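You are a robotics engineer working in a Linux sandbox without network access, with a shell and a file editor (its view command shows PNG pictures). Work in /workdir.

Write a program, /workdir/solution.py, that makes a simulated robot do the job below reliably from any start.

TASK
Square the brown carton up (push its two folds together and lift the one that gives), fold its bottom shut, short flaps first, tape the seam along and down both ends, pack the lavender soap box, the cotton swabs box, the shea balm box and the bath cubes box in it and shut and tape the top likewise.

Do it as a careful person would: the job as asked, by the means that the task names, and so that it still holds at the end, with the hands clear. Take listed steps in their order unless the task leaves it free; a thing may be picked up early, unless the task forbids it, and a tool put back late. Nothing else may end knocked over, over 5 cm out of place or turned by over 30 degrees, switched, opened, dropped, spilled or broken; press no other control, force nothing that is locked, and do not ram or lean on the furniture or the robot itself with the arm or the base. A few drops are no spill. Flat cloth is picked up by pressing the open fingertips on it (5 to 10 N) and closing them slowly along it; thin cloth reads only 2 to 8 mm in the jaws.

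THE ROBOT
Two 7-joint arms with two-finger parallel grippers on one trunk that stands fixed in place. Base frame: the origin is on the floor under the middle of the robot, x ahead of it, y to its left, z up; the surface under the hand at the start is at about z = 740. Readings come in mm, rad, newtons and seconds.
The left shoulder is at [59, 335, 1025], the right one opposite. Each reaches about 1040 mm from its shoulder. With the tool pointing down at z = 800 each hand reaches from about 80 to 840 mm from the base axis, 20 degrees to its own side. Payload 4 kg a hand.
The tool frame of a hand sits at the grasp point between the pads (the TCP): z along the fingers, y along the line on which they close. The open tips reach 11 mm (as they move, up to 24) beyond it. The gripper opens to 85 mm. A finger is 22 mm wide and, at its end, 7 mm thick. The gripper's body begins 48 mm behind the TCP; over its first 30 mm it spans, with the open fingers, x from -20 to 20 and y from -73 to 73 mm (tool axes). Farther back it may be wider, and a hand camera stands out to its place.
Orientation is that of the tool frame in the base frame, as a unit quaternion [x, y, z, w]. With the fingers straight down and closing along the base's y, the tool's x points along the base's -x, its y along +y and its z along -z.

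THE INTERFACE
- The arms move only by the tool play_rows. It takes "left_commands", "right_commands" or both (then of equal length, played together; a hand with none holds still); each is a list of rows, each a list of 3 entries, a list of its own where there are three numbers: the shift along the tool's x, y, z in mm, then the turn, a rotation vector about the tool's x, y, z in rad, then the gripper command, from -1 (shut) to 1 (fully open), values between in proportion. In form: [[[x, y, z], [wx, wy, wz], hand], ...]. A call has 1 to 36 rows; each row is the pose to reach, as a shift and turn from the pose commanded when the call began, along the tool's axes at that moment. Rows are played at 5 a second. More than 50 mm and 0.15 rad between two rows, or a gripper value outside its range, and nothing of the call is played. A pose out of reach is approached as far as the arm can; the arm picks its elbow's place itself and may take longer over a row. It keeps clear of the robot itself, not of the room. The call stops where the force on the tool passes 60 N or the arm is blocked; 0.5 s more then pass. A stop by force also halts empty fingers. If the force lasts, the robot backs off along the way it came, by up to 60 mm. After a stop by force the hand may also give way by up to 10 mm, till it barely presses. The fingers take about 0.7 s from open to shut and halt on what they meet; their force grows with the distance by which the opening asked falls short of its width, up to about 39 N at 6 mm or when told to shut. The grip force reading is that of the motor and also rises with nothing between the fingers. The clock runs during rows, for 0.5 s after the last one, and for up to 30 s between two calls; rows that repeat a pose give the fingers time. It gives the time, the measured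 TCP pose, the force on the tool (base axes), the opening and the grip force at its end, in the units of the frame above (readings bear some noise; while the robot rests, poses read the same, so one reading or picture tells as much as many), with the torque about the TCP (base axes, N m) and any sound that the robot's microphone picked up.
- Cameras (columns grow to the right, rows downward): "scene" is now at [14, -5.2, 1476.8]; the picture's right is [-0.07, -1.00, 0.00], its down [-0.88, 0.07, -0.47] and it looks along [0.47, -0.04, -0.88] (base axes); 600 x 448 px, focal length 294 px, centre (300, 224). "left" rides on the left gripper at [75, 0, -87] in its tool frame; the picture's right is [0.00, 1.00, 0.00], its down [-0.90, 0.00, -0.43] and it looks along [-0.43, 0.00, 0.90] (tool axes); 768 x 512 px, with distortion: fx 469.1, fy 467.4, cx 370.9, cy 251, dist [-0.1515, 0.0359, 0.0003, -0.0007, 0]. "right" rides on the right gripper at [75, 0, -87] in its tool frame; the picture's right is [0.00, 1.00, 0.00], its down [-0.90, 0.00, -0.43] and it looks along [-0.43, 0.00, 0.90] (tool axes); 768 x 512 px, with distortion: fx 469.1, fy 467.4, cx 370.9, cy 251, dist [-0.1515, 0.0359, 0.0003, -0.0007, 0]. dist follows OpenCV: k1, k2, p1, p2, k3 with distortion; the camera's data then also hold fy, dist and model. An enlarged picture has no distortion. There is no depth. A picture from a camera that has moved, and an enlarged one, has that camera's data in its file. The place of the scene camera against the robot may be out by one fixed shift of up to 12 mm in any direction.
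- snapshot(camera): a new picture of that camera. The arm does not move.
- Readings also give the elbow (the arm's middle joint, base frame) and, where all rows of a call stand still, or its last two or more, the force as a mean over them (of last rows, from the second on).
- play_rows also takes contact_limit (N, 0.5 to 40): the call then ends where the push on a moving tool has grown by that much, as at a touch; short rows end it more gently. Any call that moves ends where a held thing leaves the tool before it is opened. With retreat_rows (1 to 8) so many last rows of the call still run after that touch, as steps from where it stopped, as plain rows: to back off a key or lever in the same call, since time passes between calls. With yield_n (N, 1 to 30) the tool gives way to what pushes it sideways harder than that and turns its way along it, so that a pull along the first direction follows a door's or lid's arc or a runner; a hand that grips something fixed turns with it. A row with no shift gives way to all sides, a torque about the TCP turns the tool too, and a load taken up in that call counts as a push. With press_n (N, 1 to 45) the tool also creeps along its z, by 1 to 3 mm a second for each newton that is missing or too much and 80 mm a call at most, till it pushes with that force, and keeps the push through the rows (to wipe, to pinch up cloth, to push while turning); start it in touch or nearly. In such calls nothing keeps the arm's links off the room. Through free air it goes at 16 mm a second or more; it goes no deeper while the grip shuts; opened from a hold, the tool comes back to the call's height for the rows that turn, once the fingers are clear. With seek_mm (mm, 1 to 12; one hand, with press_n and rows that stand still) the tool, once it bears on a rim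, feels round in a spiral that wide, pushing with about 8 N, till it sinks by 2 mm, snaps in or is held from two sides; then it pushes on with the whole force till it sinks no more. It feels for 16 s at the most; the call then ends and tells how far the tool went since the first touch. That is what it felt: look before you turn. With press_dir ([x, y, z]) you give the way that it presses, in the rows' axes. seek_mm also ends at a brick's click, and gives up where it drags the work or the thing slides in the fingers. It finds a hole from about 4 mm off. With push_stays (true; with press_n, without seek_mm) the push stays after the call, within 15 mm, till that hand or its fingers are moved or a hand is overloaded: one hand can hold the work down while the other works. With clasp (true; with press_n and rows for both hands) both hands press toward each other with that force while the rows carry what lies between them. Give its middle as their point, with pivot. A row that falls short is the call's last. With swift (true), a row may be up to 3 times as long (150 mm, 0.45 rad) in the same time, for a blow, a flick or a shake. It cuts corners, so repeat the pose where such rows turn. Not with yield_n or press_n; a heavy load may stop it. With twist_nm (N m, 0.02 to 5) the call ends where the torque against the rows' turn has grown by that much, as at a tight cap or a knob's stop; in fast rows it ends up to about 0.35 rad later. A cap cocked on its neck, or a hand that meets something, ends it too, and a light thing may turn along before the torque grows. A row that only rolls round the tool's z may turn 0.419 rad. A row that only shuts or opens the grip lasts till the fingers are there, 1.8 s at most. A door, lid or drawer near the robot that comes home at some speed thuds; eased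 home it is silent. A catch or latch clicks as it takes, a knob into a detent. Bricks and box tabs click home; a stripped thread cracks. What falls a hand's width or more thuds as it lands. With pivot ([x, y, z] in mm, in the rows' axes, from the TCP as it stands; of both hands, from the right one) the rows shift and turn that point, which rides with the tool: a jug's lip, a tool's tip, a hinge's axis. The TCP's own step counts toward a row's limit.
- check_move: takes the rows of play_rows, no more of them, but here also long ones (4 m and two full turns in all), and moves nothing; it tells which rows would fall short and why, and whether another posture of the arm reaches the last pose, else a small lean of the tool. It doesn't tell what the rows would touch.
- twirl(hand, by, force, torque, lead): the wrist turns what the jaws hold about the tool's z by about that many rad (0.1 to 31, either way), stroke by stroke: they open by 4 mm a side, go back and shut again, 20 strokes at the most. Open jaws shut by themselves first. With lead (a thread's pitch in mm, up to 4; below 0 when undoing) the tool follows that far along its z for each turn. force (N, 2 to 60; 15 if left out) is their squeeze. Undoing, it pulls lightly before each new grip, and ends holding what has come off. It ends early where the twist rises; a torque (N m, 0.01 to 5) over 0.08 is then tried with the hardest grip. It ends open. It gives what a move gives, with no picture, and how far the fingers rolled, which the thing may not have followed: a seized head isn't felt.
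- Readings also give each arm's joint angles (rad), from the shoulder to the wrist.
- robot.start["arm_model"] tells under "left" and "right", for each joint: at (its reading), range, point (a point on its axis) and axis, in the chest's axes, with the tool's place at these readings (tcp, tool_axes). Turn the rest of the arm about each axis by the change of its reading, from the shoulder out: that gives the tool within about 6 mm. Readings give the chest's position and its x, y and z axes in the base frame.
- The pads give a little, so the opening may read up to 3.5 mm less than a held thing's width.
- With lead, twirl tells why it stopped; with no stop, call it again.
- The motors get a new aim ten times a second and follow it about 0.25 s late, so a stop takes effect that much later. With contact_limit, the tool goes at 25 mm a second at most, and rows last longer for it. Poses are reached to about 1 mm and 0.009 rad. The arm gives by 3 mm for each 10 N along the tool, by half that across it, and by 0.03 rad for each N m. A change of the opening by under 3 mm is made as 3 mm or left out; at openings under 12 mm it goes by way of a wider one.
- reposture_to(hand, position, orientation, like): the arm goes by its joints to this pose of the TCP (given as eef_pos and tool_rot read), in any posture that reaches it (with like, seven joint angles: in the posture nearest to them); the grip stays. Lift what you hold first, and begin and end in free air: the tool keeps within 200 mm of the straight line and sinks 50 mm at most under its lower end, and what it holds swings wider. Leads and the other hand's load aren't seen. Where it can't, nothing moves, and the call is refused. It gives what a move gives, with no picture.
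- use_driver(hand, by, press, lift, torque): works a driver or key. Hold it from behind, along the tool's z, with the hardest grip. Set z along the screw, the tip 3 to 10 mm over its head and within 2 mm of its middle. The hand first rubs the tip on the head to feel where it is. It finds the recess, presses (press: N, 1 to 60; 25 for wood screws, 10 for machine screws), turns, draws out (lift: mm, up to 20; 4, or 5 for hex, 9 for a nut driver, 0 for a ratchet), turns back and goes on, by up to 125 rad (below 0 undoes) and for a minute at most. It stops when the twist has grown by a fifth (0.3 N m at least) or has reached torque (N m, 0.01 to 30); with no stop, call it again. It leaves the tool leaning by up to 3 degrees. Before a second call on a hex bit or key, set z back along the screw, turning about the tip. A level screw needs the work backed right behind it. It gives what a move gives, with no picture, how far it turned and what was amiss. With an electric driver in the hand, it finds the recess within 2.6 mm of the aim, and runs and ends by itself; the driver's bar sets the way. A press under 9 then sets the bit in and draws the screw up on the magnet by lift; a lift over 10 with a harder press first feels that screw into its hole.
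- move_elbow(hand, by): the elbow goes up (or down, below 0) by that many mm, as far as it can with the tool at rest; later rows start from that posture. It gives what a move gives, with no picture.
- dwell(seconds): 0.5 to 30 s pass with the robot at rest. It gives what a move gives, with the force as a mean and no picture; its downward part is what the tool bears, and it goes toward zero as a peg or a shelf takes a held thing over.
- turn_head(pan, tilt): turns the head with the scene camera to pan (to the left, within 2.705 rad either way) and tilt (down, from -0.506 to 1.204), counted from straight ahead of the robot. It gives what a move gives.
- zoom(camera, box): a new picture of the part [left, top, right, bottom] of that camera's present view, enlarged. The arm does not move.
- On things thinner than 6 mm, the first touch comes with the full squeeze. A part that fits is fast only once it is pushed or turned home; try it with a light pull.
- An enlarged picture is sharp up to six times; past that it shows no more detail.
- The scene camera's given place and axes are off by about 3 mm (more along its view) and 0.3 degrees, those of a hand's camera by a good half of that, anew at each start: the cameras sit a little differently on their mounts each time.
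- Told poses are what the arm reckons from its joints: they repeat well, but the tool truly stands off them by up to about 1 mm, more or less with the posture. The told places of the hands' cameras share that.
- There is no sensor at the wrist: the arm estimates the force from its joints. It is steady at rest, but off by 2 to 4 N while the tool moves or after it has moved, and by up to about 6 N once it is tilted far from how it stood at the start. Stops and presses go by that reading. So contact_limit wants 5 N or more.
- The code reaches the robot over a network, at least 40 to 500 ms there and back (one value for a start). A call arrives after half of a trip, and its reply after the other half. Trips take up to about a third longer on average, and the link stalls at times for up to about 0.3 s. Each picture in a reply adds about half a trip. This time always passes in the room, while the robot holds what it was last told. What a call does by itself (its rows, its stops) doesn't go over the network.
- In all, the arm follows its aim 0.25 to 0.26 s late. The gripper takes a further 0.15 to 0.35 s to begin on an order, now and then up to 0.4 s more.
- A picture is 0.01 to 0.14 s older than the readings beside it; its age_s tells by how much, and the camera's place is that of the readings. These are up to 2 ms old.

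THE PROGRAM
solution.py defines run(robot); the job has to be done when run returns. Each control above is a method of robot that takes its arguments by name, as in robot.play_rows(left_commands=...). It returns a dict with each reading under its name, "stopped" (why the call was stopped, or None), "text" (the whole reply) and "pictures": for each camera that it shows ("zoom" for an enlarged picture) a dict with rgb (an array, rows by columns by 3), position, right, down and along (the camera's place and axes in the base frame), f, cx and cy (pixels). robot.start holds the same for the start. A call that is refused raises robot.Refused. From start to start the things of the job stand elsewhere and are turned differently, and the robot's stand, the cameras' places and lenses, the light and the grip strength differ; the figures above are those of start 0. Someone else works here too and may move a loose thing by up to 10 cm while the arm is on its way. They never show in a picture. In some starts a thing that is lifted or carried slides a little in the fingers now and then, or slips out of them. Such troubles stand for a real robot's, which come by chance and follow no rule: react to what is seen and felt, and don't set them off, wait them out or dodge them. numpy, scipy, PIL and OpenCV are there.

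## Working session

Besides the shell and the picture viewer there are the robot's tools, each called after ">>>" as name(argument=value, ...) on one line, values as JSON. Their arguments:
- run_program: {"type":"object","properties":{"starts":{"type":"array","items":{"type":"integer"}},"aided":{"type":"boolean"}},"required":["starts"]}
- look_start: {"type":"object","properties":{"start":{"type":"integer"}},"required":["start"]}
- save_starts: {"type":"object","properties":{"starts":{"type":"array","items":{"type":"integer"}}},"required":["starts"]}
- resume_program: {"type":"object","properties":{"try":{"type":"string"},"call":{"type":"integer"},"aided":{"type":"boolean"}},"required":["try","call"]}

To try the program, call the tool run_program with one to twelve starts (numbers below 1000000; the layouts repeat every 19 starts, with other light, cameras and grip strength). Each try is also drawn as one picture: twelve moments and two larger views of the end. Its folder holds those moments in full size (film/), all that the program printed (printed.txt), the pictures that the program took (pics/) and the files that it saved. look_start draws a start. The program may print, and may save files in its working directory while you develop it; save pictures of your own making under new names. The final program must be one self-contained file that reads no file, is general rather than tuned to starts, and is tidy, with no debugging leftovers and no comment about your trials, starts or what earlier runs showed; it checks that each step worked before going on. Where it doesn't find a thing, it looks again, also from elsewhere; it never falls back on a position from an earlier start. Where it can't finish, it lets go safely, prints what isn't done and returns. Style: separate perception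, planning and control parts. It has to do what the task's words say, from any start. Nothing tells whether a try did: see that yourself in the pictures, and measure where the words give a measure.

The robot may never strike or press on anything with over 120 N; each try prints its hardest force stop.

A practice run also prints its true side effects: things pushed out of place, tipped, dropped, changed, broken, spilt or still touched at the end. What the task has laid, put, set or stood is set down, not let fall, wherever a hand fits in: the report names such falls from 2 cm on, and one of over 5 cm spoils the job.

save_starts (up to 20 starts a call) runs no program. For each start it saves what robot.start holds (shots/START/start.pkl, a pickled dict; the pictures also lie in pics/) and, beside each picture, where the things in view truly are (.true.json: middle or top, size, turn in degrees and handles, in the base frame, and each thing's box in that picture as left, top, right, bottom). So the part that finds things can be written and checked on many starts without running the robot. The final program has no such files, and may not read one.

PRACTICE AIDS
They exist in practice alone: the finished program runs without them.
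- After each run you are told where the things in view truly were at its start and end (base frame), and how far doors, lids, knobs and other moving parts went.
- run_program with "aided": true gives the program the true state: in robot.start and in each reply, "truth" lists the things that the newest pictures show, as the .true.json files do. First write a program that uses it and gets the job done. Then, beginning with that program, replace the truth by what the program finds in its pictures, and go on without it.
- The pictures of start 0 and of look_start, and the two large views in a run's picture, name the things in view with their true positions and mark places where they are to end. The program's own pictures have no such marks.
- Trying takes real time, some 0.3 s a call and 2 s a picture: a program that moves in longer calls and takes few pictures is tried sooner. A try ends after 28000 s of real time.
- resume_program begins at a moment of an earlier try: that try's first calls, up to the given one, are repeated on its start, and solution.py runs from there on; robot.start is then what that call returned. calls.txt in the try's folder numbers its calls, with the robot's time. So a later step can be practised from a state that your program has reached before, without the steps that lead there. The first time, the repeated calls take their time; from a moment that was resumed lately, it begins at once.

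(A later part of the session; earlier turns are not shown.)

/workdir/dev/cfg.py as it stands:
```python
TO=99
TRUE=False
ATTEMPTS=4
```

```bash
cd /workdir; sed -n 291,540p dev/s/4_job.py; cat mk2.sh; ls dev; cat dev/p.py
```

```text
        self.look(*shapes[::-1])
        if min(self.shape.flaps[:2]) < 25:
            raise Trouble("the long flaps are not folded in")

    # ---- the tape gun

    def take_gun(self):
        arms = self.arms
        self.gun = self.sight.find_gun(self.gun, self.carton, self.shape)
        for height in (150, 150, 60, 60, 60):
            aimed = self.gun
            arms.swing(right=self.planner.gun_hold(aimed).lying(aimed, 50).moved(height * Z))
            self.gun = self.sight.lying_gun(aimed)
            if height < 100 and self.gun.near(aimed, 10, 5):
                break
        self.gun_home = self.gun_home or self.gun
        self.hold = self.planner.gun_hold(self.gun)
        grasp = self.hold.lying(self.gun, 50)
        arms.move(right=grasp.moved(45 * Z))
        if arms.move(right=grasp, step=5, contact_limit=10):
            raise Trouble("something is in the way of the tape gun's handle")
        arms.take("right", 0, HANDLE_WIDTH)
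        arms.lift(right=200 * Z, step=20)
        self.check_hold()

    def check_hold(self):
        """See how the gun sits in the fingers by now."""
        self.hold = self.sight.held_gun(self.hold)
        if not self.hold.secure():
            raise Trouble("the tape gun has slid too far in the fingers")

    def withdraw_gun(self):
        """Raise the gun from the carton before the other hand lets the flaps go."""
        if "right" in self.arms.held and self.hold:
            arms, carton, pose = self.arms, self.carton, self.arms.told["right"]
            along, across, height = carton.frame.T @ (self.hold.roller(pose) - carton.at(0, 0, self.shape.rim))
            if abs(across) < OUT_SHORT and abs(along) < WALL_ROLL + 40 and height < 80:
                pose = pose.moved(18 * np.sign(along) * (height < 5) * carton.u)
                arms.move(right=[pose, pose.moved((80 - height) * Z)], step=12)

    def return_gun(self):
        if "right" in self.arms.held and self.hold:
            arms = self.arms
            with suppress(Trouble):
                self.hold = self.sight.held_gun(self.hold)
            rest = self.planner.gun_rest(self.gun_home, self.hold)
            arms.carry("right", rest.moved(190 * Z))
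            self.gun = self.gun_home
            arms.move(right=rest.moved(45 * Z), step=30)
            arms.move(right=rest, step=5, rest=2)
            arms.release("right", 50)
            arms.lift(right=150 * Z)
        self.hold = None

    def put_gun_back(self):
        if self.attempt and not self.sight.find_gun(self.gun, self.carton, self.shape).near(self.gun_home, 25, 12):
            self.take_gun()
        self.return_gun()
        self.aside(right=Y)
        self.gun = self.sight.find_gun(self.gun, self.carton, self.shape)
        if not self.gun.near(self.gun_home, 25, 12):
            raise Trouble("the tape gun is not back in its place")
        self.gun_home = None

    # ---- the tape

    def roller(self, along, above, lean):
        return self.hold.rolling(self.carton, self.shape.rim, along, above, lean)

    def press_roller(self, end, above, lean, force):
        """Press the roller on this end wall with the force, or till the handle pries the fingers apart.

        Returns where along the seam the hand then aims.
        """
        arms, along, normal = self.arms, end * (WALL_ROLL - 6), end * self.carton.u
        free, opening = arms.torque("right"), arms.opening("right")
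        for _ in range(5):
            arms.move(right=self.roller(along, above, lean), step=4, rest=3)
            lever = np.cross(self.hold.roller(arms.told["right"]) - arms.told["right"].p, normal) / 1000
            missing = force - (arms.torque("right") - free) @ lever / (lever @ lever)
            if missing > -2.5 and (missing < 0 or arms.opening("right") > opening + 0.25):
                return along
            along -= end * float(np.clip((missing + 0.4) * (0.6 + 30 * lever @ lever), -4, 3))
        if missing > force / 2:
            raise Trouble("the roller does not find the end wall")
        return along

    def start_strip(self):
        """With the left hand holding both flaps shut, run the tape up the first end wall and onto the seam."""
        arms, carton, rim = self.arms, self.carton, self.shape.rim
        hover = self.roller(*APPROACH[0])
        arms.swing(left=seam_hold_pose(carton, rim, -65).moved(-110 * carton.w))
        arms.prepare(left=[seam_hold_pose(carton, rim, press) for press in (-65, 15)] + [side_hold_pose(carton, rim, 15)],
                     avoid=self.hold.start_balls(carton, rim))
        arms.carry("right", hover)
        arms.prepare(right=[self.roller(*where) for where in APPROACH + STRIP])
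        self.confirm()
        self.check_hold()
        arms.move(left=[seam_hold_pose(carton, rim, press) for press in (-65, -45)], step=30)
        arms.move(left=seam_hold_pose(carton, rim, 15), step=6, rest=2)
        arms.move(right=[self.roller(*where) for where in APPROACH], step=25, turn=0.1, rest=3)
        self.check_hold()
        arms.move(right=self.roller(*APPROACH[-1]), step=10, rest=3)
        arms.sounds.clear()
        along = self.press_roller(-1, -START_DEPTH, START_LEAN, 5.0)
        arms.move(right=[self.roller(along, 0, START_LEAN), self.roller(along + 3, 6, START_LEAN),
                         self.roller(-HALF_LONG, 7, FIRST_LEAN), self.roller(-78, 6, FIRST_LEAN)], step=5, rest=2)
        if not arms.heard("rip"):
            raise Trouble("the tape does not stick")

    def finish_strip(self):
        """With the left hand out of the way, run the tape along the seam and down the last end wall, and cut it."""
        arms, carton, rim = self.arms, self.carton, self.shape.rim
        arms.move(left=seam_hold_pose(carton, rim, -10), step=8)
        arms.move(left=seam_hold_pose(carton, rim, -40).moved(-30 * carton.w))
        arms.swing(left=side_hold_pose(carton, rim, -30))
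        arms.move(left=side_hold_pose(carton, rim, 15), step=6, rest=2)
        arms.move(right=self.roller(HALF_LONG - 4, 6, TOP_LEAN), step=8)
        arms.move(right=[self.roller(OUT_LONG + 4, 6, TOP_LEAN), self.roller(WALL_ROLL + 5, 2, TOP_LEAN + 4)], step=4)
        arms.move(right=self.roller(WALL_ROLL + 5, -6, END_LEAN), turn=0.08, rest=3)
        along = self.press_roller(1, -6, END_LEAN, 5.5)
        arms.move(right=[self.roller(along, -depth, END_LEAN) for depth in (END_DEPTH, END_DEPTH, CUT_DEPTH)], step=6)
        arms.sounds.clear()
        for lean in np.arange(46, CUT_LEAN - 1, -4):
            if not arms.heard("snap"):
                arms.move(right=self.roller(along, -CUT_DEPTH, lean), step=6, rest=2)
        arms.move(right=self.roller(WALL_ROLL + 22, 10 - CUT_DEPTH, 42), step=6)
        arms.move(right=self.roller(WALL_ROLL + 22, 50, 42), step=20)
        arms.move(left=side_hold_pose(carton, rim, -12), step=8)
        arms.lift(left=70 * Z - 30 * carton.w)

    def check_tape(self):
        """Look at the seam and at both end walls."""
        arms, rim = self.arms, self.shape.rim
        self.aside(left=-Y, right=Y)
        self.look(self.shape.shut(), self.shape.folded())
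        missing = ["the flaps"]
        if min(self.shape.flaps[:2]) > 80:
            arms.swing(*[self.planner.end_viewing_pose(hand, self.carton, rim) for hand in HANDS])
            missing = self.sight.untaped(self.carton, self.shape)
            self.aside(left=-Y, right=Y)
        self.strip_laid = False
        if missing:
            raise Trouble(f"there is too little tape on {' and '.join(missing)}")

    def tape(self):
        if not self.strip_laid:
            self.take_gun()
            self.look(self.shape.folded(), self.shape.shut())
            self.start_strip()
            self.finish_strip()
            self.strip_laid = True
            self.return_gun()
        self.check_tape()

    # ---- the goods

    def take_box(self, box, others):
        """Returns the box as it is taken, and how far from its middle the hand holds it."""
        arms = self.arms
        for height in (150, 60, 60, 60):
            aimed, grasp = self.planner.box_grip(box, others, self.carton)
            arms.swing(left=grasp.moved(height * Z))
            box = self.sight.box(aimed, 105)
            if height < 100 and box.place.near(aimed.place, 8, 6):
                break
        aimed, grasp = self.planner.box_grip(box, others, self.carton)
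        arms.swing(left=grasp.moved(45 * Z))
        arms.move(left=grasp.moved(28 * Z), rest=1)
        if arms.move(left=grasp, step=5, contact_limit=7):
            raise Trouble(f"something is in the way of the {box.name}")
        box = self.sight.box(aimed, 35)
        if not box.place.near(aimed.place, 6, 6):
            raise Trouble(f"the {box.name} was moved")
        arms.take("left", box.size[0] - 3, box.size[0])
        self.box_home = arms.told["left"]
        return box, box.place.local(grasp.p)[1]

    def set_down(self, rest, slack):
        """Lower the box till it bears, and open the fingers. It has to bear within slack of its rest."""
        arms = self.arms
        for _ in range(2):
            arms.move(left=rest.moved(-2 * Z), step=5, rest=1, contact_limit=6)
            if arms.measured("left").p[2] < rest.p[2] + slack:
                arms.release("left", rest.gap + 12)
                self.box_home = None
                return
        raise Trouble("the box does not get down to its place")

    def return_box(self):
        if "left" in self.arms.held:
            arms, home = self.arms, self.box_home
            arms.move(left=arms.told["left"].level(CARRY_HEIGHT), step=15)
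            arms.swing(left=home.level(CARRY_HEIGHT))
            arms.move(left=home.moved(30 * Z), step=25)
            self.set_down(home, 30)
            arms.lift(left=150 * Z)

    def put_in(self, box, along, end):
        """Set the box that the hand holds on the stack in this end of the carton."""
        arms = self.arms
        box = stacked(box, self.carton, end, self.stacks[end])
        rest = box_pose(box, along).opened(arms.told["left"].gap)
        arms.move(left=arms.told["left"].level(CARRY_HEIGHT), step=30)
        self.confirm()
        arms.swing(left=rest.level(CARRY_HEIGHT))
        self.set_down(rest, 14)
        arms.move(left=arms.told["left"].level(CARRY_HEIGHT), step=20)

    def see_packed(self, box, ends):
        """Look for the box on the stacks in these ends of the carton. Returns whether it is there."""
        for end in ends:
            expected = stacked(box, self.carton, end, self.stacks[end])
            self.arms.swing(left=box_pose(expected).level(CARRY_HEIGHT).opened(FULL_GAP))
            found = self.sight.packed_box(expected, self.carton)
            if found and found.within(self.carton):
                self.stacks[end] = found.top
                return True
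        return False

    def pack(self, name):
        self.look(UPRIGHT)
        names, ends = list(GOODS), sorted(self.stacks, key=self.stacks.get)
        goods = self.sight.goods(names[names.index(name):], self.carton)
        box = goods.pop(name, None)
        if box:
            box, along = self.take_box(box, goods.values())
            self.put_in(box, along, ends[0])
        packed = self.see_packed(box or Box(name, self.carton, GOODS[name], FLOOR), ends)
        self.aside(left=X)
        if not packed:
            raise Trouble(f"the {name} is not in the carton")


def run(robot):
    job = Job(robot)
    steps = job.steps()
    for number, (_, step) in enumerate(steps):
        try:
            job.do(step)
        except Trouble as trouble:
            print(f"Stopped: {trouble}. Not done: {', '.join(name for name, _ in steps[number:])}.")
            return
    print("The carton is packed, shut and taped.")
#!/bin/bash
# mk2.sh 'CFG lines' : development build
cd /workdir; printf '%s\n' "$@" > dev/cfg.py; cat $(ls dev/s/*.py | sort) dev/h.py > solution.py; python3 -m py_compile solution.py
cfg.py
cl.py
e1.py
e10.py
e11.py
e12.py
e13.py
e14.py
e15.py
e16.py
e17.py
e18.py
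e19.py
e2.py
e20.py
e3.py
e4.py
e5.py
e6.py
e7.py
e8.py
e9.py
fl.py
h.py
k.py
lay.py
layouts.pkl
lays.py
lib.py
m1.py
m10.py
m11.py
m12.py
m13.py
m14.py
m2.py
m3.py
m4.py
m5.py
m6.py
m7.py
m8.py
m9.py
margins.py
mock.py
p.py
s
s_ctx5
s_ctx6
s_old
sh.py
shifts.pkl
short.py
sq.py
state
sub.py
t.py
t2.py
t3.py
table_truth.py
tp.py
util.py
vee.py
x1.py
"""offline perception helpers"""
import os,sys,pickle,glob,time
os.environ['OMP_NUM_THREADS']=os.environ['OPENBLAS_NUM_THREADS']='1'
src=''.join(open(f'/workdir/dev/s/{f}').read() for f in sorted(os.listdir('/workdir/dev/s')) if f.endswith('.py'))
open('/tmp/prog.py','w').write(src); exec(compile(src,'/tmp/prog.py','exec'))
_h=open('/workdir/dev/h.py').read(); exec(_h[_h.index('def true_carton'):_h.index('class TruthSight')]); exec(_h[_h.index('KINDS = '):_h.index('def run(')])
sys.path.insert(0,'/workdir/dev'); from sh import shots,montage
cv2.setNumThreads(1); np.set_printoptions(precision=1,suppress=True,linewidth=200)
LAY=pickle.load(open('/workdir/dev/layouts.pkl','rb')); START=pickle.load(open('/workdir/shots/0/start.pkl','rb'))
def V(p): return np.array([p.x,p.y,p.yaw])
def draw(view,model,origin,frame,k=1,col=(0,255,0),im=None):
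    if im is None: im=cv2.resize(np.uint8(view.rgb),None,fx=k,fy=k,interpolation=cv2.INTER_CUBIC)
    m=model.seen_from(frame.T@(view.position-origin))
    for p in (view.project(m[0][:,0]@frame.T+origin)+.5)*k-.5: cv2.circle(im,tuple(np.int32(np.round(p*8))),8,col,-1,cv2.LINE_AA,3)
    for n,s in m[2].items():
        for p in (view.project(s@frame.T+origin)+.5)*k-.5: cv2.circle(im,tuple(np.int32(np.round(p*8))),10,(0,0,255),-1,cv2.LINE_AA,3)
    return im

MOD={h:ArmModel(START,h) for h in HANDS}
def hand_pose(r,h): return Pose(np.array(r[h+'_eef_pos'],float),Rotation.from_quat(r[h+'_tool_rot']).as_matrix(),float(r[h+'_opening']))
def hulls_of(s): return [x for h in HANDS for x in arm_hulls(MOD[h].forward(np.array(s['reading'][h+'_joint angles']))[2],hand_pose(s['reading'],h))]
def view_of(s,shift=(0,0,0)): return View(s['picture'],shift,hulls_of(s))
def masked(v): return np.uint8(v.rgb*(0.55+0.45*v.clear[...,None])+(1-v.clear[...,None])*[0,0,90])
def rect(view,origin,frame,z,x0,x1,y0,y1,k=3,model=None,gain=1.0):
    xs,ys=np.meshgrid(np.arange(x0,x1,1/k),np.arange(y1,y0,-1/k))
    P=origin+np.dstack([xs,ys,0*xs+z])@frame.T
    im=np.uint8(np.clip(gain*cv2.remap(view.rgb,np.float32(view.project(P)),None,cv2.INTER_CUBIC),0,255))
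    for x in range(x0//10*10+10,x1,10): cv2.line(im,(int((x-x0)*k),0),(int((x-x0)*k),8),(0,255,0)); x%20 or cv2.putText(im,str(x),(int((x-x0)*k)-10,20),0,0.35,(0,255,0))
    for y in range(y0//20*20+20,y1,20): cv2.line(im,(0,int((y1-y)*k)),(8,int((y1-y)*k)),(0,255,0)); cv2.putText(im,str(y),(10,int((y1-y)*k)+4),0,0.35,(0,255,0))
    if model is not None:
        eye=frame.T@(view.position-origin); E=model.seen_from(eye)[0][:,0]; E=eye+(E-eye)*((z-eye[2])/(E[:,2:]-eye[2]))
        for p in E: cv2.circle(im,(int((p[0]-x0)*k*8),int((y1-p[1])*k*8)),8,(0,255,255),-1,cv2.LINE_AA,3)
    return im
_M={}
def mount_of(s):
    k=int(s['f'].split('start')[1].split('/')[0]); h=s['camera']
    if (k,h) not in _M:
        f=f'/workdir/shots/{k}/start.pkl'
        if os.path.exists(f): st=pickle.load(open(f,'rb')); _M[k,h]=camera_mount(st['pictures'][h],hand_pose(st,h))
        else: _M[k,h]=HAND_CAMERA
    return _M[k,h]
SHIFT={'start0': (-5.2,-5.1,16.5), 'start7': (1.9,-4.4,10.9), 'start1': (-3.6,-0.5,13.6), 'start10': (-4.5,1.5,8.0), 'start12': (3.0,-2.1,10.4), 'start16': (-2.2,-1.0,8.1), 'start17': (6.5,7,1.8), 'start18': (4.5,-1.0,5.0), 'start2': (-0.1,3.6,9.4), 'start26': (0.1,-7.4,6.5), 'start8': (1.2,-5.5,12.0)}
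def good_view(s):
    if s['camera']=='scene': return view_of(s,SHIFT.get(s['f'].split('/')[-2][4:],(0,0,8)))
    p=hand_pose(s['reading'],s['camera']); return view_of(s,p.p+p.R@mount_of(s)-np.array(s['picture']['position']))
from multiprocessing import Pool
def over(pattern,fn):
    return sum(Pool(2).map(fn,[r.split('/')[-1] for r in sorted(glob.glob('/workdir/runs/'+pattern))]),[])
def stats(name,A):
    A=np.array(A,float); np.set_printoptions(precision=2); print(name,len(A),'mean',A.mean(0),'sd',A.std(0),'\n   min',A.min(0),'max',A.max(0))
def true_hold(s):
    t=s['truth']['red tape gun']; m=hand_pose(s['reading'],'right'); c,h=m.R.T@(t['centre']-m.p),m.R.T@(t['handles'][0]-m.p)
    tilt=np.degrees(np.arctan2((c-h)[2],(c-h)[0])); R=leaning(-X,tilt,X); p=-R@c; p[1]=GUN_GRIP[1]; return GunHold(p,R),m
def shot(r,n): s=pickle.load(open(f'/workdir/runs/{r}/shot_{n:03d}.pkl','rb')); s['f']=f'/workdir/runs/{r}/x'; return s
```

```bash
cd /workdir; cat dev/h.py; cat dev/m14.py; cat dev/m11.py; cat dev/sh.py; ls shots; df -h . | tail -1; du -sh runs
```

```text
# ---------------- development harness ----------------
import os, pickle, sys, time, traceback
exec(open('/workdir/dev/table_truth.py').read())
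np.set_printoptions(precision=1, suppress=True, linewidth=200)
CFG = dict(RESUME=None, TO=99, TRUE=True, EXTRA=None)
exec(open('/workdir/dev/cfg.py').read(), CFG)


def where():
    f, o = sys._getframe(), []
    while f:
        if type(f.f_locals.get('self')).__name__ == 'Job' and f.f_code.co_name[0] != '<':
            o.append(f'{f.f_code.co_name}:{f.f_lineno}')
        f = f.f_back
    return '<'.join(o[:2])


class Proxy:
    def __init__(s, robot, start, n):
        s.r, s.start, s.n, s.Refused, s.job, s.truth, s.k = robot, start, n, robot.Refused, None, {}, 0
        s.log = open('log.txt', 'w')
        s.pending, s.memory = None, {}

    def flush(s):
        if s.pending and s.job:
            a, t = s.job.arms, s.pending
            for h in t[1]:
                f = lambda v, d=1: ','.join(f'{x:.{d}f}' for x in v)
                t[0] += f' |{h[0]} {f(a.measured(h).p, 0)} e {f(a.give(h))} F {f(a.force(h), 0)}'
                if a.reading[h + '_gripper_force'] > 3: t[0] += f' op {a.opening(h)}/{a.reading[h + "_gripper_force"]:.0f}'
                if h == 'right' and 15 < a.opening(h) < 30: t[0] += f' T {f(a.torque(h), 2)}'
                t[0] += f' q {f(a.joints(h))}'
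            s.log.write(t[0] + t[2] + '\n'); s.log.flush()
        s.pending = None

    def __getattr__(s, name):
        def call(**k):
            s.flush()
            try:
                r = getattr(s.r, name)(**k)
            except s.Refused as e:
                s.log.write(f'REFUSED {name} {where()} {e}\n'); print('REFUSED', name, where(), str(e)[:200]); raise
            s.n += 1
            known = ('time_s', 'left_', 'right_', 'chest', 'head pan')
            extra = [l for l in r['text'].splitlines() if l and not l.startswith(known) and 'joints allow' not in l] if name not in ('zoom', 'snapshot') else []
            extra = ' ## ' + ' / '.join(extra)[:260] if extra else ''
            hs = [h for h in HANDS if h + '_commands' in k or k.get('hand') == h]
            s.pending = [f'{s.n} {r.get("time_s", 0):.0f}s {name[:4]} {where()}' + (f' by {k["by"]:.0f}' if 'by' in k else ''), hs, extra]
            if name in ('zoom', 'snapshot'):
                s.truth = {t['name']: t for t in r.get('truth', [])}
                s.k += 1
                s.shot = dict(n=s.n, where=where(), picture=r['pictures']['zoom' if name == 'zoom' else k['camera']], camera=k['camera'], truth=s.truth,
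                              reading={a: b for a, b in s.job.arms.reading.items() if a not in ('pictures', 'truth', 'text')}, tag=getattr(s.job.sight, 'tag', None) if s.job else None)
                pickle.dump(s.shot, open(f'shot_{s.n:03d}.pkl', 'wb'))
                s.pending[2] = ' ' + angles(s.truth)
            return r
        return call


def angles(T):
    d = {''.join(x[0] for x in n.split()[2:]).upper(): int(t['now']) for n, t in T.items() if 'now' in t}
    o = ' '.join(f'{k}={v}' for k, v in sorted(d.items(), key=lambda kv: kv[0][1:] + kv[0]))
    if 'brown carton' in T: o += ' F%s y%s t%s' % tuple(T['brown carton'][k] for k in ('centre', 'yaw', 'tilt'))
    return o


def true_carton(T, memory):
    try: return true_carton_(T, memory)
    except (TypeError, KeyError): return None


def true_carton_(T, memory):
    """(Place, Shape) from the truth list; memory keeps the angles of hidden parts."""
    for n, t in T.items():
        if n.startswith('brown carton ') and 'now' in t: memory[n[13:]] = t['now']
    P = lambda k: np.array(T['brown carton' + k]['centre']) if 'brown carton' + k in T else None
    F, L, R, B = P(''), P(' left wall'), P(' right wall'), P(' back wall')
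    ax = [t['axis'] for n, t in T.items() if n.startswith('brown carton ') and n.endswith('wall')]
    if not ax: return None
    wall = memory.get('left wall', memory.get('right wall', 180 - memory.get('back wall', 90)))
    if abs(ax[0][2]) < 0.7:
        stand = 'lying' if memory.get('front bottom flap', 0) > 70 or memory.get('back bottom flap', 0) > 70 else 'tube'
    else:
        stand = 'inverted' if max(p[2] for p in (F, L, R, B) if p is not None) > 830 else 'upright'
    if stand == 'tube' and F is not None and abs(wall) < 8:
        t = T['brown carton']; return Place(float(F[0]), float(F[1]), float(wrap(t['yaw'] + 90, 180) - 90)), FLAT
    if stand == 'tube':
        if L is not None and R is not None: u = unit((R - L) * [1, 1, 0])
        elif L is None and R is None: u = unit((B - F) * [1, 1, 0])
        else: u = unit((B - L) * [1, 1, 0]) if L is not None else unit((R - B) * [1, 1, 0])
        c = F if F is not None else (L + (110 - 75 * cos(wall)) * u if L is not None else R - (110 + 75 * cos(wall)) * u)
        return Place(float(c[0]), float(c[1]), float(np.degrees(np.arctan2(u[1], u[0])))), (FLAT if wall < 8 else Shape('tube', wall))
    def part(side):
        for k in (' wall', ' bottom flap', ' top flap'):
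            n = 'brown carton' if (side, k) == ('front', ' wall') else 'brown carton ' + side + k
            if n in T and (k == ' wall' or abs(T[n]['now']) < 1.5): return np.array(T[n]['centre'])
    F, B, L, R = map(part, ('front', 'back', 'left', 'right'))
    if L is not None and R is not None: c = (L + R) / 2; u = unit((R - L) * [1, 1, 0])
    elif F is not None and B is not None: c = (F + B) / 2; u = unit((c - L if L is not None else R - c) * [1, 1, 0])
    else:
        t = T['brown carton']; u = np.array([cos(t['yaw']), sin(t['yaw']), 0]); E = L if L is not None else R
        if (E - F) @ u * (1 if L is None else -1) < 0: u = -u
        c = E + (112 if L is not None else -112) * u
    place = Place(float(c[0]), float(c[1]), float(np.degrees(np.arctan2(u[1], u[0]))))
    flaps = (0.0, 0.0, 0.0)
    if stand != 'lying':
        end = ' bottom flap' if stand == 'inverted' else ' top flap'
        front_near = (F - c) @ place.w < 0 if F is not None else (B - c) @ place.w > 0
        f, b = memory.get('front' + end, 0), memory.get('back' + end, 0)
        flaps = ((f, b) if front_near else (b, f)) + (min(memory.get('left' + end, 0), memory.get('right' + end, 0)),)
    return place, Shape(stand, 90.0, flaps)


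class TruthSight:
    def __init__(s, robot, arms):
        s.r, s.arms, s.tag, s.memory = robot, arms, None, {}
        s.table = object.__new__(TruthTable)

    def zoom(s, middle, half):
        v = View(s.scene); c = v.project(middle); r = half * v.focal[0] / np.linalg.norm(middle - v.position); W, H = v.size
        r = min(r, H / 2)
        c = np.clip(c, [r * W / H, r], [W - r * W / H, H - r])
        s.r.zoom(camera='scene', box=[int(c[0] - r * W / H), int(c[1] - r), int(c[0] + r * W / H), int(c[1] + r)])

    def survey(s, attempt):
        s.tag = ('survey',)
        s.r.turn_head(pan=-0.3, tilt=1.0)
        s.scene = s.r.snapshot(camera='scene')['pictures']['scene']
        flat = true_carton(s.r.truth, s.memory)[0]
        L = min(pickle.load(open('/workdir/dev/layouts.pkl', 'rb')), key=lambda L: np.hypot(*(L['carton'][0][:2] - [flat.x, flat.y])) + abs(wrap(L['carton'][1] - flat.yaw)))
        s.table.__dict__.update(truth_table(L).__dict__)
        s.zoom(np.array([500, 50, TABLE]), 330); s.zoom(np.array([480, -420, TABLE]), 360)
        s.tag = ('carton', freeze(flat), [freeze(FLAT)])
        s.zoom(flat.at(75), 240)
        return flat, Place(*L['gun'])

    def map_table(s, carton, shape):
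        if shape.stand != 'tube':
            s.tag = ('map', freeze(carton), freeze(shape))
            s.r.snapshot(camera='scene')

    def carton(s, expected, shapes, word='carton'):
        s.tag = (word, freeze(expected), [freeze(x) for x in shapes])
        s.zoom(expected.at(75, 0, 0) if shapes[0] == FLAT else expected.at(0, 0, 110), 240)
        got = true_carton(s.r.truth, s.memory)
        if got is None:
            print(word, 'hidden'); return expected, shapes[0]
        off = got[0].frame.T[:2] @ (got[0].at() - expected.at())
        if np.abs(off).max() > 6 or abs(wrap(got[0].yaw - expected.yaw)) > 2.5 or (word == 'carton' and got[1].stand == 'tube' and got[1] != FLAT):
            print(f'{word} {where()} {got[1].stand} {got[1].wall:.0f} off {off} {wrap(got[0].yaw - expected.yaw):.1f}')
        return got

    def align(s, place, shape, hands):
        got = s.carton(place, [shape], 'align')[0]
        for h in hands: s.r.snapshot(camera=h)
        return got

    def carton_moved(s, place, shape):
        return not s.carton(place, [shape], 'moved')[0].near(place, 6, 3)

    def gun(s, expected):
        if 'red tape gun' not in s.r.truth: s.r.snapshot(camera='scene')
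        t = s.r.truth['red tape gun']; got = Place(*t['centre'][:2], t['yaw'])
        if not got.near(expected, 8, 4): print('gun off', got.at() - expected.at(), wrap(got.yaw - expected.yaw), t['tilt'])
        return got

    def find_gun(s, expected, carton, shape):
        s.tag = ('find_gun', freeze(expected), freeze(carton), freeze(shape))
        s.zoom(expected.at(), 220)
        return s.gun(expected)

    def lying_gun(s, expected):
        s.tag = ('gun', freeze(expected))
        s.r.snapshot(camera='right')
        return s.gun(expected)

    def held_gun(s, hold):
        s.tag = ('held', hold.p, hold.R)
        s.r.snapshot(camera='right')
        t, m = s.r.truth['red tape gun'], s.arms.measured('right')
        c, h = m.R.T @ (t['centre'] - m.p), m.R.T @ (t['handles'][0] - m.p)
        tilt = np.degrees(np.arctan2((c - h)[2], (c - h)[0])); R = leaning(-X, tilt, X)
        p = -R @ c; p[1] = GUN_GRIP[1]
        if np.linalg.norm(p - hold.p) > 2.5 or abs(R[0, 2] - hold.R[0, 2]) > 0.03: print('held', p, round(tilt, 1))
        return GunHold(p, R)

    def untaped(s, carton, rim):
        s.tag = ('tape', freeze(carton), rim)
        s.r.snapshot(camera='left')
        s.r.snapshot(camera='right')

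    def true_box(s, name):
        if name not in s.r.truth: s.r.snapshot(camera='scene')
        t = s.r.truth[name]
        if t['tilt'] > 10: print(name, 'tilt', t['tilt'])
        return Box(name, Place(*t['centre'][:2], t['yaw']), GOODS[name], t['foot_top_z'][0] - TABLE)

    def find_box(s, name, carton):
        s.tag = ('find_box', name, freeze(carton))
        s.zoom(np.array([490, 260, TABLE]), 230)
        return s.true_box(name)

    def box(s, box):
        s.tag = ('box', box.name, freeze(box))
        s.r.snapshot(camera='left')
        got = s.true_box(box.name)
        if got.place.distance(box.place) > 8: print(box.name, 'off', got.place.at() - box.place.at())
        return got


def watch(cls):
    notes, G = [], globals()
    def fitted(name):
        f = G[name]
        def g(*a, **k):
            t0 = time.process_time(); r = f(*a, **k); fit = r[0] if isinstance(r, tuple) else r
            notes.append(f'[e{fit.edges:.2f} c{fit.colour:.2f} n{fit.seen:.0f} s{fit.score:.0f} {fit.values if name in ("camera_error", "fit_carton") else ""} {time.process_time() - t0:.1f}s]'); return r
        G[name] = g
    for n in ('fit_carton', 'camera_error', 'fit_lying_gun', 'fit_hold', 'fit_box'): fitted(n)
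    def show(v):
        if isinstance(v, Place): return f'({v.x:.0f} {v.y:.0f} {v.yaw:.1f})'
        if isinstance(v, Shape): return f'{v.stand} {v.wall:.0f} {[int(x) for x in v.flaps]}'
        if isinstance(v, Box): return f'{v.name[:4]}{show(v.place)}{v.size[2]:.0f}'
        if isinstance(v, GunHold): return f'{v.p - GUN_GRIP} tilt {v.tilt:.1f}'
        if isinstance(v, dict): v = list(v.values())
        return ' '.join(map(show, v)) if isinstance(v, (tuple, list)) else str(v)
    def errors(s, name, a, r):
        T = s.robot.truth
        if not T or r is None: return None
        def diff(p, q, per=360): return np.r_[q.local(p.at()), wrap(p.yaw - q.yaw, per)]
        if name in ('carton', 'align'):
            t = true_carton(T, s.robot.memory); return t and diff(r[0] if name == 'carton' else r, t[0], 180)
        if name in ('find_gun', 'lying_gun') and 'red tape gun' in T: t = T['red tape gun']; return diff(r, Place(*t['centre'][:2], t['yaw']))
        if name in ('box', 'packed_box') and r.name in T: t = T[r.name]; return diff(r.place, Place(*t['centre'][:2], t['yaw']), 90)
        if name == 'held_gun' and 'red tape gun' in T:
            t, m = T['red tape gun'], s.arms.measured('right'); c, h = m.R.T @ (t['centre'] - m.p), m.R.T @ (t['handles'][0] - m.p)
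            R = leaning(-X, np.degrees(np.arctan2((c - h)[2], (c - h)[0])), X); p = -R @ c; p[1] = GUN_GRIP[1]
            return m.R.T @ (r.roller(m) - GunHold(p, R).roller(m))
    def method(name):
        f = getattr(cls, name)
        def g(s, *a):
            s.tag = (name, *freeze([list(x) if isinstance(x, tuple) else x for x in a])); notes.clear(); r = err = None
            try: r = f(s, *a); return r
            finally:
                try: err = errors(s, name, a, r)
                except Exception as e: notes.append(f'ERR {e!r}')
                s.robot.flush(); line = f'   > {name} {show(r)} {"" if err is None else f"err {err}"} {" ".join(notes)}' + (f' shift {s.shift}' if name == 'align' else '') + (f' {show(s.table.places)}' if name == 'survey' else '')
                s.robot.log.write(line + '\n'); s.robot.log.flush()
                if err is not None and np.abs(err).max() > 7: print(s.robot.n, line[:200])
        setattr(cls, name, g)
    for n in ('survey', 'carton', 'align', 'carton_moved', 'untaped', 'find_gun', 'lying_gun', 'held_gun', 'goods', 'box', 'packed_box'): method(n)


KINDS = ('Place', 'Pose', 'GunHold', 'Shape', 'Box', 'TruthTable', 'Table')


def freeze(v):
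    if type(v).__name__ in KINDS: return ('@' + type(v).__name__, freeze(dict(v.__dict__)))
    if isinstance(v, dict): return {k: freeze(x) for k, x in v.items()}
    if isinstance(v, list): return [freeze(x) for x in v]
    return v


def thaw(v):
    if isinstance(v, tuple) and v and isinstance(v[0], str) and v[0][:1] == '@':
        o = object.__new__(globals()[v[0][1:]]); o.__dict__.update(thaw(v[1])); return o
    if isinstance(v, dict): return {k: thaw(x) for k, x in v.items()}
    if isinstance(v, list): return [thaw(x) for x in v]
    return v


def run(robot):
    global Sight
    if CFG['TRUE']: Sight = TruthSight
    elif 'watch' in globals(): watch(Sight)
    saved = pickle.load(open('/workdir/runs/' + CFG['RESUME'], 'rb')) if robot.start['time_s'] > 0 else None
    start = saved['start'] if saved else {k: v for k, v in robot.start.items()}
    proxy = Proxy(robot, start, saved['calls'] if saved else 0)
    job = proxy.job = Job(proxy)
    first = 0
    if saved:
        job.__dict__.update(thaw(saved['job'])); job.sight.__dict__.update(thaw(saved['sight']))
        job.arms.told, job.arms.held, job.arms.reading, job.planner.table, first = thaw(saved['told']), saved['held'], robot.start, job.sight.table, saved['step']
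    t0, marks, let_go = time.time(), [], job.let_go

    def loud():
        e = sys.exc_info()[1]
        print(f'TROUBLE call {proxy.n}', str(e)[:150], [f'{f.name}:{f.lineno}' for f in traceback.extract_tb(e.__traceback__)][1:][-3:])
        let_go()
    job.let_go = loud
    job.ATTEMPTS = CFG.get('ATTEMPTS', 3)
    try:
        for k, (name, step) in list(enumerate(job.steps()))[first:CFG['TO']]:
            job.do(step)
            keep = lambda o, skip: freeze({a: b for a, b in o.__dict__.items() if a not in skip})
            pickle.dump(dict(start=start, calls=proxy.n, step=k + 1, told=freeze(job.arms.told), held=job.arms.held,
                             job=keep(job, ('arms', 'sight', 'planner', 'let_go')), sight=keep(job.sight, ('r', 'robot', 'arms', 'models'))), open(f's{k + 1}.pkl', 'wb'))
            marks.append(f's{k + 1}={proxy.n}')
        if CFG['EXTRA']:
            globals().update(job=job, arms=job.arms, robot=proxy); exec(open('/workdir/dev/' + CFG['EXTRA']).read(), globals())
    except Exception as e:
        print('FAILED', type(e).__name__, e, [f'{f.name}:{f.lineno}' for f in traceback.extract_tb(e.__traceback__)][-6:])
        proxy.snapshot(camera='scene')
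    proxy.flush()
    open('marks.txt', 'w').write(' '.join(marks))
    print(*marks[-2:], f'{time.time() - t0:.0f}s real')
exec(open('/workdir/dev/p.py').read())
s=[s for s in shots('059_start110') if s['tag'][0]=='survey'][0]
v=view_of(s); m=carton_model(FLAT); F=Fitter([v]); im=cv2.resize(masked(v),None,fx=2,fy=2,interpolation=cv2.INTER_CUBIC)
for val in [(479,-196,-69),(174,-386,-91)]:
    f=F.refine(m,val,(6,6,2)); print(f); draw(v,m,f.place.at(),f.place.frame,2,im=im)
    for st in (12,6): print(F.rate(m,f.values,st))
cv2.imwrite('/tmp/a.png',im[...,::-1])
exec(open('/workdir/dev/p.py').read())
def one(r):
    out=[]
    for s in shots(r):
        if s['tag'][0]!='tape' or s['camera']=='scene': continue
        carton,rim=thaw(s['tag'][1]),s['tag'][2]; shape=(INVERTED if rim>150 else UPRIGHT).shut()
        v=good_view(s); f,sh=fit_carton([v],carton,[shape],12,4); c=f.place; end=-1 if s['camera']=='left' else 1
        def con(P):
            def m(ws): 
                x=np.log(cv2.remap(v.rgb,np.float32(v.project(P[:,None]+ws[None,:,None]*c.w)),None,cv2.INTER_LINEAR).mean((0,1))+8); return x
            a=np.r_[np.arange(13,21.),-np.arange(13,21.)]; d=m(a)-m(a+np.sign(a)*15); return d[0]-d[1]
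        top=[con(c.at(0,0,rim+BOARD)+end*(u+np.arange(10.))[:,None]*c.u) for u in range(0,100,20)]
        wall=[con(c.at(end*OUT_LONG,0,rim+BOARD)-(u+np.arange(10.))[:,None]*Z) for u in range(10,95,10)]
        out.append(f"{r[9:]} {s['n']} {s['camera'][0]} top "+' '.join(f'{100*x:.0f}' for x in top)+' wall '+' '.join(f'{100*x:.0f}' for x in wall))
    return out
for t in over('05[56]_start*',one): print(t)
"""sh.py run filter out cols scale : montage of saved shots"""
import pickle,glob,sys,cv2,numpy as np
def shots(run): 
    for f in sorted(glob.glob(f'/workdir/runs/{run}/shot_*.pkl')): 
        s=pickle.load(open(f,'rb')); s['f']=f; yield s
def montage(ims,out,cols,W=400):
    H=int(W*0.7); rows=(len(ims)+cols-1)//cols; M=np.zeros((rows*H,cols*W,3),np.uint8)
    for i,(im,t) in enumerate(ims):
        k=min(W/im.shape[1],H/im.shape[0]); im=cv2.resize(np.ascontiguousarray(im),None,fx=k,fy=k,interpolation=cv2.INTER_AREA)[:H,:W]
        cv2.putText(im,t,(3,13),0,0.42,(0,0,0),3); cv2.putText(im,t,(3,13),0,0.42,(255,255,0),1)
        M[i//cols*H:i//cols*H+im.shape[0],i%cols*W:i%cols*W+im.shape[1]]=im
    cv2.imwrite(out,M[...,::-1])
if __name__=='__main__':
    run,flt,out,cols,W=sys.argv[1:6]
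    ims=[(s['picture']['rgb'][...,:3],f"{s['f'].split('/')[-2][4:]} {s['n']} {s['tag'][0]} {s['where'].split('<')[-1].split(':')[0]}") for s in shots(run) if eval(flt,dict(s=s,tag=s['tag'][0],cam=s['camera'],n=s['n'],w=s['where']))]
    print(len(ims)); montage(ims,out,int(cols),int(W))
0
1
10
11
12
13
14
15
16
17
18
2
3
4
5
6
7
8
9
/dev/vda        252G  6.3G   75G   8% /
4.7G	runs
```

```bash
cd /workdir; head -30 runs/059_start110/log.txt | cut -c1-330; grep -h '> survey' -A3 runs/05[89]_start*/log.txt | grep '> carton' | cut -c1-200; cat dev/margins.py | head -30
```

```text
1 3s play survey:1765<do:1723 |l 430,210,1035 e 0.0,-0.1,-0.2 F 1,2,-0 q -0.2,0.3,-0.7,1.6,0.2,1.3,2.6 |r 430,-519,1035 e 0.5,0.7,0.4 F -0,-1,0 q -1.3,0.7,-1.5,1.5,0.7,1.6,2.9
2 13s repo survey:1768<do:1723 |l 430,210,1035 e -0.3,0.2,-0.1 F 0,1,0 q -0.4,0.3,-1.0,1.6,0.3,1.3,-0.6
3 23s repo survey:1768<do:1723 |r 430,-520,1035 e 0.2,0.2,0.3 F 1,0,2 q -1.1,0.4,-1.0,1.5,0.4,1.4,0.1
4 24s turn survey:1769<do:1723
5 0s snap survey:1769<do:1723 BBF=0 FBF=0 LBF=0 BTF=0 BW=178 F[479.0, -196.0, 742.0] y-69.0 t0
   > survey (174 -390 -90.8) (506 -544 -19.1)   (506 -544 -19.1) (606 175 16.0) (719 -240 -90.6) (301 -165 0.2)
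6 0s zoom look:1756<survey:1770 BBF=0 FBF=0 LBF=0 BTF=0 BW=178 F[479.0, -196.0, 742.0] y-69.0 t0
7 0s zoom look:1756<survey:1770 BBF=0 FBF=0 LBF=0 BTF=0 BW=178 F[479.0, -196.0, 742.0] y-69.0 t0
8 29s turn look:1756<survey:1770
9 0s snap look:1756<survey:1770 BBF=0 FBF=0 LBF=0 BTF=0 BW=178 F[479.0, -196.0, 742.0] y-69.0 t0
10 0s zoom look:1756<survey:1770 BBF=0 FBF=0 LBF=0 BTF=0 BW=178 F[479.0, -196.0, 742.0] y-69.0 t0
   > carton (174 -386 -90.9) tube 2 [0, 0, 0] err [  68.5 -352.5  -21.9] [e0.24 c0.92 n81 s18 [ 174.5 -386.2  -90.9] 0.2s] [e0.24 c0.90 n81 s17 [ 174.7 -386.6  -90.8] 0.3s] [e0.15 c0.84 n74 s19 [ -39.8 -334.1 -179.8] 1.3s]
11 32s move slide_flat:1777<square_up:1836 by -17 |l 430,210,1035 e -0.2,0.3,-0.1 F 0,0,0 q -0.5,0.4,-1.2,1.6,0.4,1.4,-0.7
12 35s play slide_flat:1777<square_up:1836 |l 268,-247,970 e 0.0,-0.4,0.0 F -0,2,-0 q 0.9,0.9,-0.9,0.9,0.7,1.6,-1.5 |r 265,-562,970 e -0.0,0.1,-0.3 F 1,1,1 q -1.7,0.2,-1.0,2.0,0.2,1.0,0.6
13 36s play slide_flat:1777<square_up:1836 |l 243,-317,960 e 0.3,0.2,-0.3 F 1,1,-0 q 1.2,1.1,-0.8,0.4,0.7,1.7,-1.5 |r 239,-569,960 e 0.1,-0.0,0.3 F 2,0,0 q -1.9,0.2,-1.1,2.0,0.2,1.0,0.7
14 38s play slide_flat:1777<square_up:1836 |l 232,-344,955 e 0.0,0.0,0.0 F -0,2,1 q 1.3,1.2,-0.7,0.0,0.7,1.9,-1.3 |r 226,-572,955 e -0.7,-0.2,-0.1 F 1,1,-0 q -1.9,0.2,-1.1,2.1,0.2,1.0,0.7 ## left hand out of reach, approached as far as the arm can: row 1 (row 1: joint 4 at its end (1 is at the shoulder); short by 8.0 mm and 0.0 
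15 38s play withdraw:1743<let_go:1734 |l 232,-343,964 e 0.0,0.0,0.0 F -1,1,-0 q 1.3,1.2,-0.7,0.0,0.7,1.9,-1.3 ## left hand out of reach, approached as far as the arm can: row 1 (row 1: joint 4 at its end (1 is at the shoulder); short by 7.0 mm and 0.0 rad)
16 41s move withdraw:1743<let_go:1734 by -54 |r 226,-572,954 e -0.5,-0.2,-0.6 F 0,2,0 q -2.1,0.6,-1.6,2.1,0.6,1.2,0.2
17 43s play withdraw:1743<let_go:1734 |r 226,-572,1035 e -0.1,-0.1,0.3 F -0,-0,-2 q -2.2,0.5,-1.8,1.9,0.5,1.4,0.3
18 48s play aside:1750<let_go:1734 |l 432,209,1034 e 2.3,-1.4,-0.9 F 1,0,-1 q -0.6,0.7,-1.6,1.6,0.7,1.5,0.5 |r 430,-520,1035 e -0.5,-0.2,0.4 F -2,0,1 q -1.3,0.6,-1.3,1.5,0.5,1.4,-0.1
19 0s zoom look:1756<square_up:1834 BBF=0 FBF=0 LBF=0 BTF=0 BW=178 F[479.0, -196.0, 742.0] y-69.0 t0
20 0s zoom look:1756<square_up:1834 BBF=0 FBF=0 LBF=0 BTF=0 BW=178 F[479.0, -196.0, 742.0] y-69.0 t0
21 52s turn look:1756<square_up:1834
22 0s snap look:1756<square_up:1834 BBF=0 FBF=0 LBF=0 BTF=0 BW=178 F[479.0, -196.0, 742.0] y-69.0 t0
23 0s zoom look:1756<square_up:1834 BBF=0 FBF=0 LBF=0 BTF=0 BW=178 F[479.0, -196.0, 742.0] y-69.0 t0
   > carton (174 -394 -91.1) tube 2 [0, 0, 0] err [  75.5 -355.4  -22.1] [e0.21 c0.92 n85 s16 [ 175.2 -378.2  -91. ] 0.7s] [e0.21 c0.90 n84 s15 [ 175.2 -378.7  -90.9] 1.6s] [e0.28 c0.87 n79 s19 [ 174.2 -393.8  -91.1] 7.7s]
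24 63s play slide_flat:1777<square_up:1836 |l 268,-252,971 e 1.1,0.7,0.7 F 2,0,1 q 1.0,0.9,-0.8,0.8,0.6,1.6,-1.2 |r 264,-568,970 e 0.2,0.2,0.5 F 0,-0,0 q -1.9,0.5,-1.5,2.0,0.6,1.2,0.2
25 65s play slide_flat:1777<square_up:1836 |l 243,-324,960 e 0.5,0.2,0.4 F 0,-0,1 q 1.2,1.1,-0.7,0.4,0.6,1.7,-1.3 |r 239,-576,960 e 0.5,-0.1,0.2 F 1,1,0 q -2.0,0.5,-1.5,2.0,0.6,1.2,0.2
26 67s play slide_flat:1777<square_up:1836 |l 235,-343,956 e 0.0,0.0,0.0 F 1,-0,2 q 1.3,1.2,-0.7,0.1,0.6,1.9,-1.3 |r 226,-580,955 e 0.4,0.2,0.3 F 1,1,-1 q -2.1,0.5,-1.6,2.0,0.6,1.2,0.3 ## left hand out of reach, approached as far as the arm can: row 1 (row 1: joint 4 at its end (1 is at the shoulder); short by 18.0 mm and 0.035 
27 68s play withdraw:1743<let_go:1734 |l 235,-342,966 e 0.0,0.0,0.0 F 0,-0,0 q 1.3,1.2,-0.7,0.0,0.6,1.9,-1.3 ## left hand out of reach, approached as far as the arm can: row 1 (row 1: joint 4 at its end (1 is at the shoulder); short by 6.0 mm and 0.0 rad)
   > carton (520 -136 -95.7) tube 2 [0, 0, 0] err [ -8.4 -10.   -0.7] [e0.31 c0.54 n134 s17 [ 519.8 -135.8  -95.7] 0.2s]
   > carton (461 -145 -121.7) tube 2 [0, 0, 0] err [-1.2 -3.3 -0.7] [e0.33 c0.60 n139 s24 [ 460.8 -145.2 -121.7] 0.2s]
   > carton (428 -187 -91.4) tube 2 [0, 0, 0] err [-3.9 -7.8 -0.4] [e0.36 c0.58 n136 s26 [ 428.2 -187.   -91.4] 0.2s]
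   > carton (366 -74 -66.6) tube 2 [0, 0, 0] err [-9.4  0.2  0.4] [e0.44 c0.60 n140 s39 [365.5 -74.2 -66.6] 0.2s]
   > carton (356 -184 -61.3) tube 2 [0, 0, 0] err [-1.4 -7.8 -0.3] [e0.46 c0.67 n138 s46 [ 355.5 -183.5  -61.3] 0.2s]
   > carton (385 -266 -89.9) tube 2 [0, 0, 0] err [-9.5 -5.2  0.1] [e0.35 c0.53 n135 s22 [ 384.8 -265.5  -89.9] 0.2s]
   > carton (448 -160 -106.2) tube 2 [0, 0, 0] err [ 1.1 -1.2 -0.2] [e0.41 c0.72 n137 s44 [ 448.5 -159.8 -106.2] 0.2s]
   > carton (440 -154 -75.0) tube 2 [0, 0, 0] err [-10.1  -4.8   0. ] [e0.33 c0.64 n135 s28 [ 439.8 -154.5  -75. ] 0.2s]
   > carton (406 -78 -98.6) tube 2 [0, 0, 0] err [ 1.8  3.5 -0.6] [e0.48 c0.70 n140 s53 [406.2 -78.2 -98.6] 0.2s]
   > carton (442 -190 -82.1) tube 2 [0, 0, 0] err [-5.3  1.8 -0.1] [e0.41 c0.51 n135 s30 [ 442.  -190.5  -82.1] 0.2s]
   > carton (445 -163 -72.1) tube 2 [0, 0, 0] err [-3.3  5.3 -0.1] [e0.50 c0.70 n135 s54 [ 445.  -163.2  -72.1] 0.2s]
   > carton (436 -133 -61.1) tube 2 [0, 0, 0] err [ 1.8 -5.  -0.1] [e0.43 c0.50 n136 s33 [ 436.5 -133.   -61.1] 0.2s]
   > carton (405 -84 -91.7) tube 2 [0, 0, 0] err [-1.   1.   0.3] [e0.48 c0.51 n139 s40 [405.  -84.  -91.7] 0.2s]
   > carton (476 -230 -72.7) tube 2 [0, 0, 0] err [-2.9 -5.9  0.3] [e0.38 c0.59 n133 s30 [ 475.5 -230.   -72.7] 0.2s]
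   > carton (468 -123 -83.8) tube 2 [0, 0, 0] err [ 1.2 -7.7  0.2] [e0.33 c0.53 n135 s20 [ 468.5 -123.   -83.8] 0.2s]
   > carton (412 -221 -120.7) tube 2 [0, 0, 0] err [0.1 1.8 0.3] [e0.41 c0.89 n138 s55 [ 412.5 -221.  -120.7] 0.2s]
   > carton (441 -126 -90.2) tube 2 [0, 0, 0] err [ 1.5  1.2 -0.2] [e0.48 c0.50 n137 s39 [ 441.2 -126.5  -90.2] 0.2s]
import re,sys,glob,collections,numpy as np
S=collections.defaultdict(list)
for pat in sys.argv[1:]:
  for f in sorted(glob.glob(f'/workdir/runs/{pat}/log.txt')):
    prev=''
    for l in open(f):
        if not l.startswith('   >'):
            m=re.match(r'\d+ \d+s (\w+) (\S+)',l)
            if m: prev=m.group(2)
            continue
        name=l.split()[1]
        fits=re.findall(r'\[e(-?[\d.]+) c([\d.]+) n(\d+) s(-?\d+)',l)
        err=re.search(r'err \[([^\]]*)\]',l); err=np.array(err.group(1).split(),float) if err else None
        key=name+' '+re.sub(r':\d+','',prev).split('<')[0]
        if name=='box': key+=prev.split('<')[0].split(':')[1]
        if name=='carton': key='carton '+(re.search(r'\) (\w+) ',l).group(1) if ')' in l.split('[')[0] else 'None')
        S[key].append((f.split('/')[-2],[tuple(map(float,x)) for x in fits],err,l))
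for k,v in sorted(S.items()):
    F=np.array([x for _,fs,_,_ in v for x in fs]); E=np.array([e for _,_,e,_ in v if e is not None])
    print(f'{k:34s} n={len(v):3d}', (f'e {F[:,0].min():.2f}/{np.median(F[:,0]):.2f} c {F[:,1].min():.2f}/{np.median(F[:,1]):.2f} seen {F[:,2].min():.0f}' if len(F) else ''), (f'err max {np.abs(E).max(0).round(1)}' if len(E) else ''))
```

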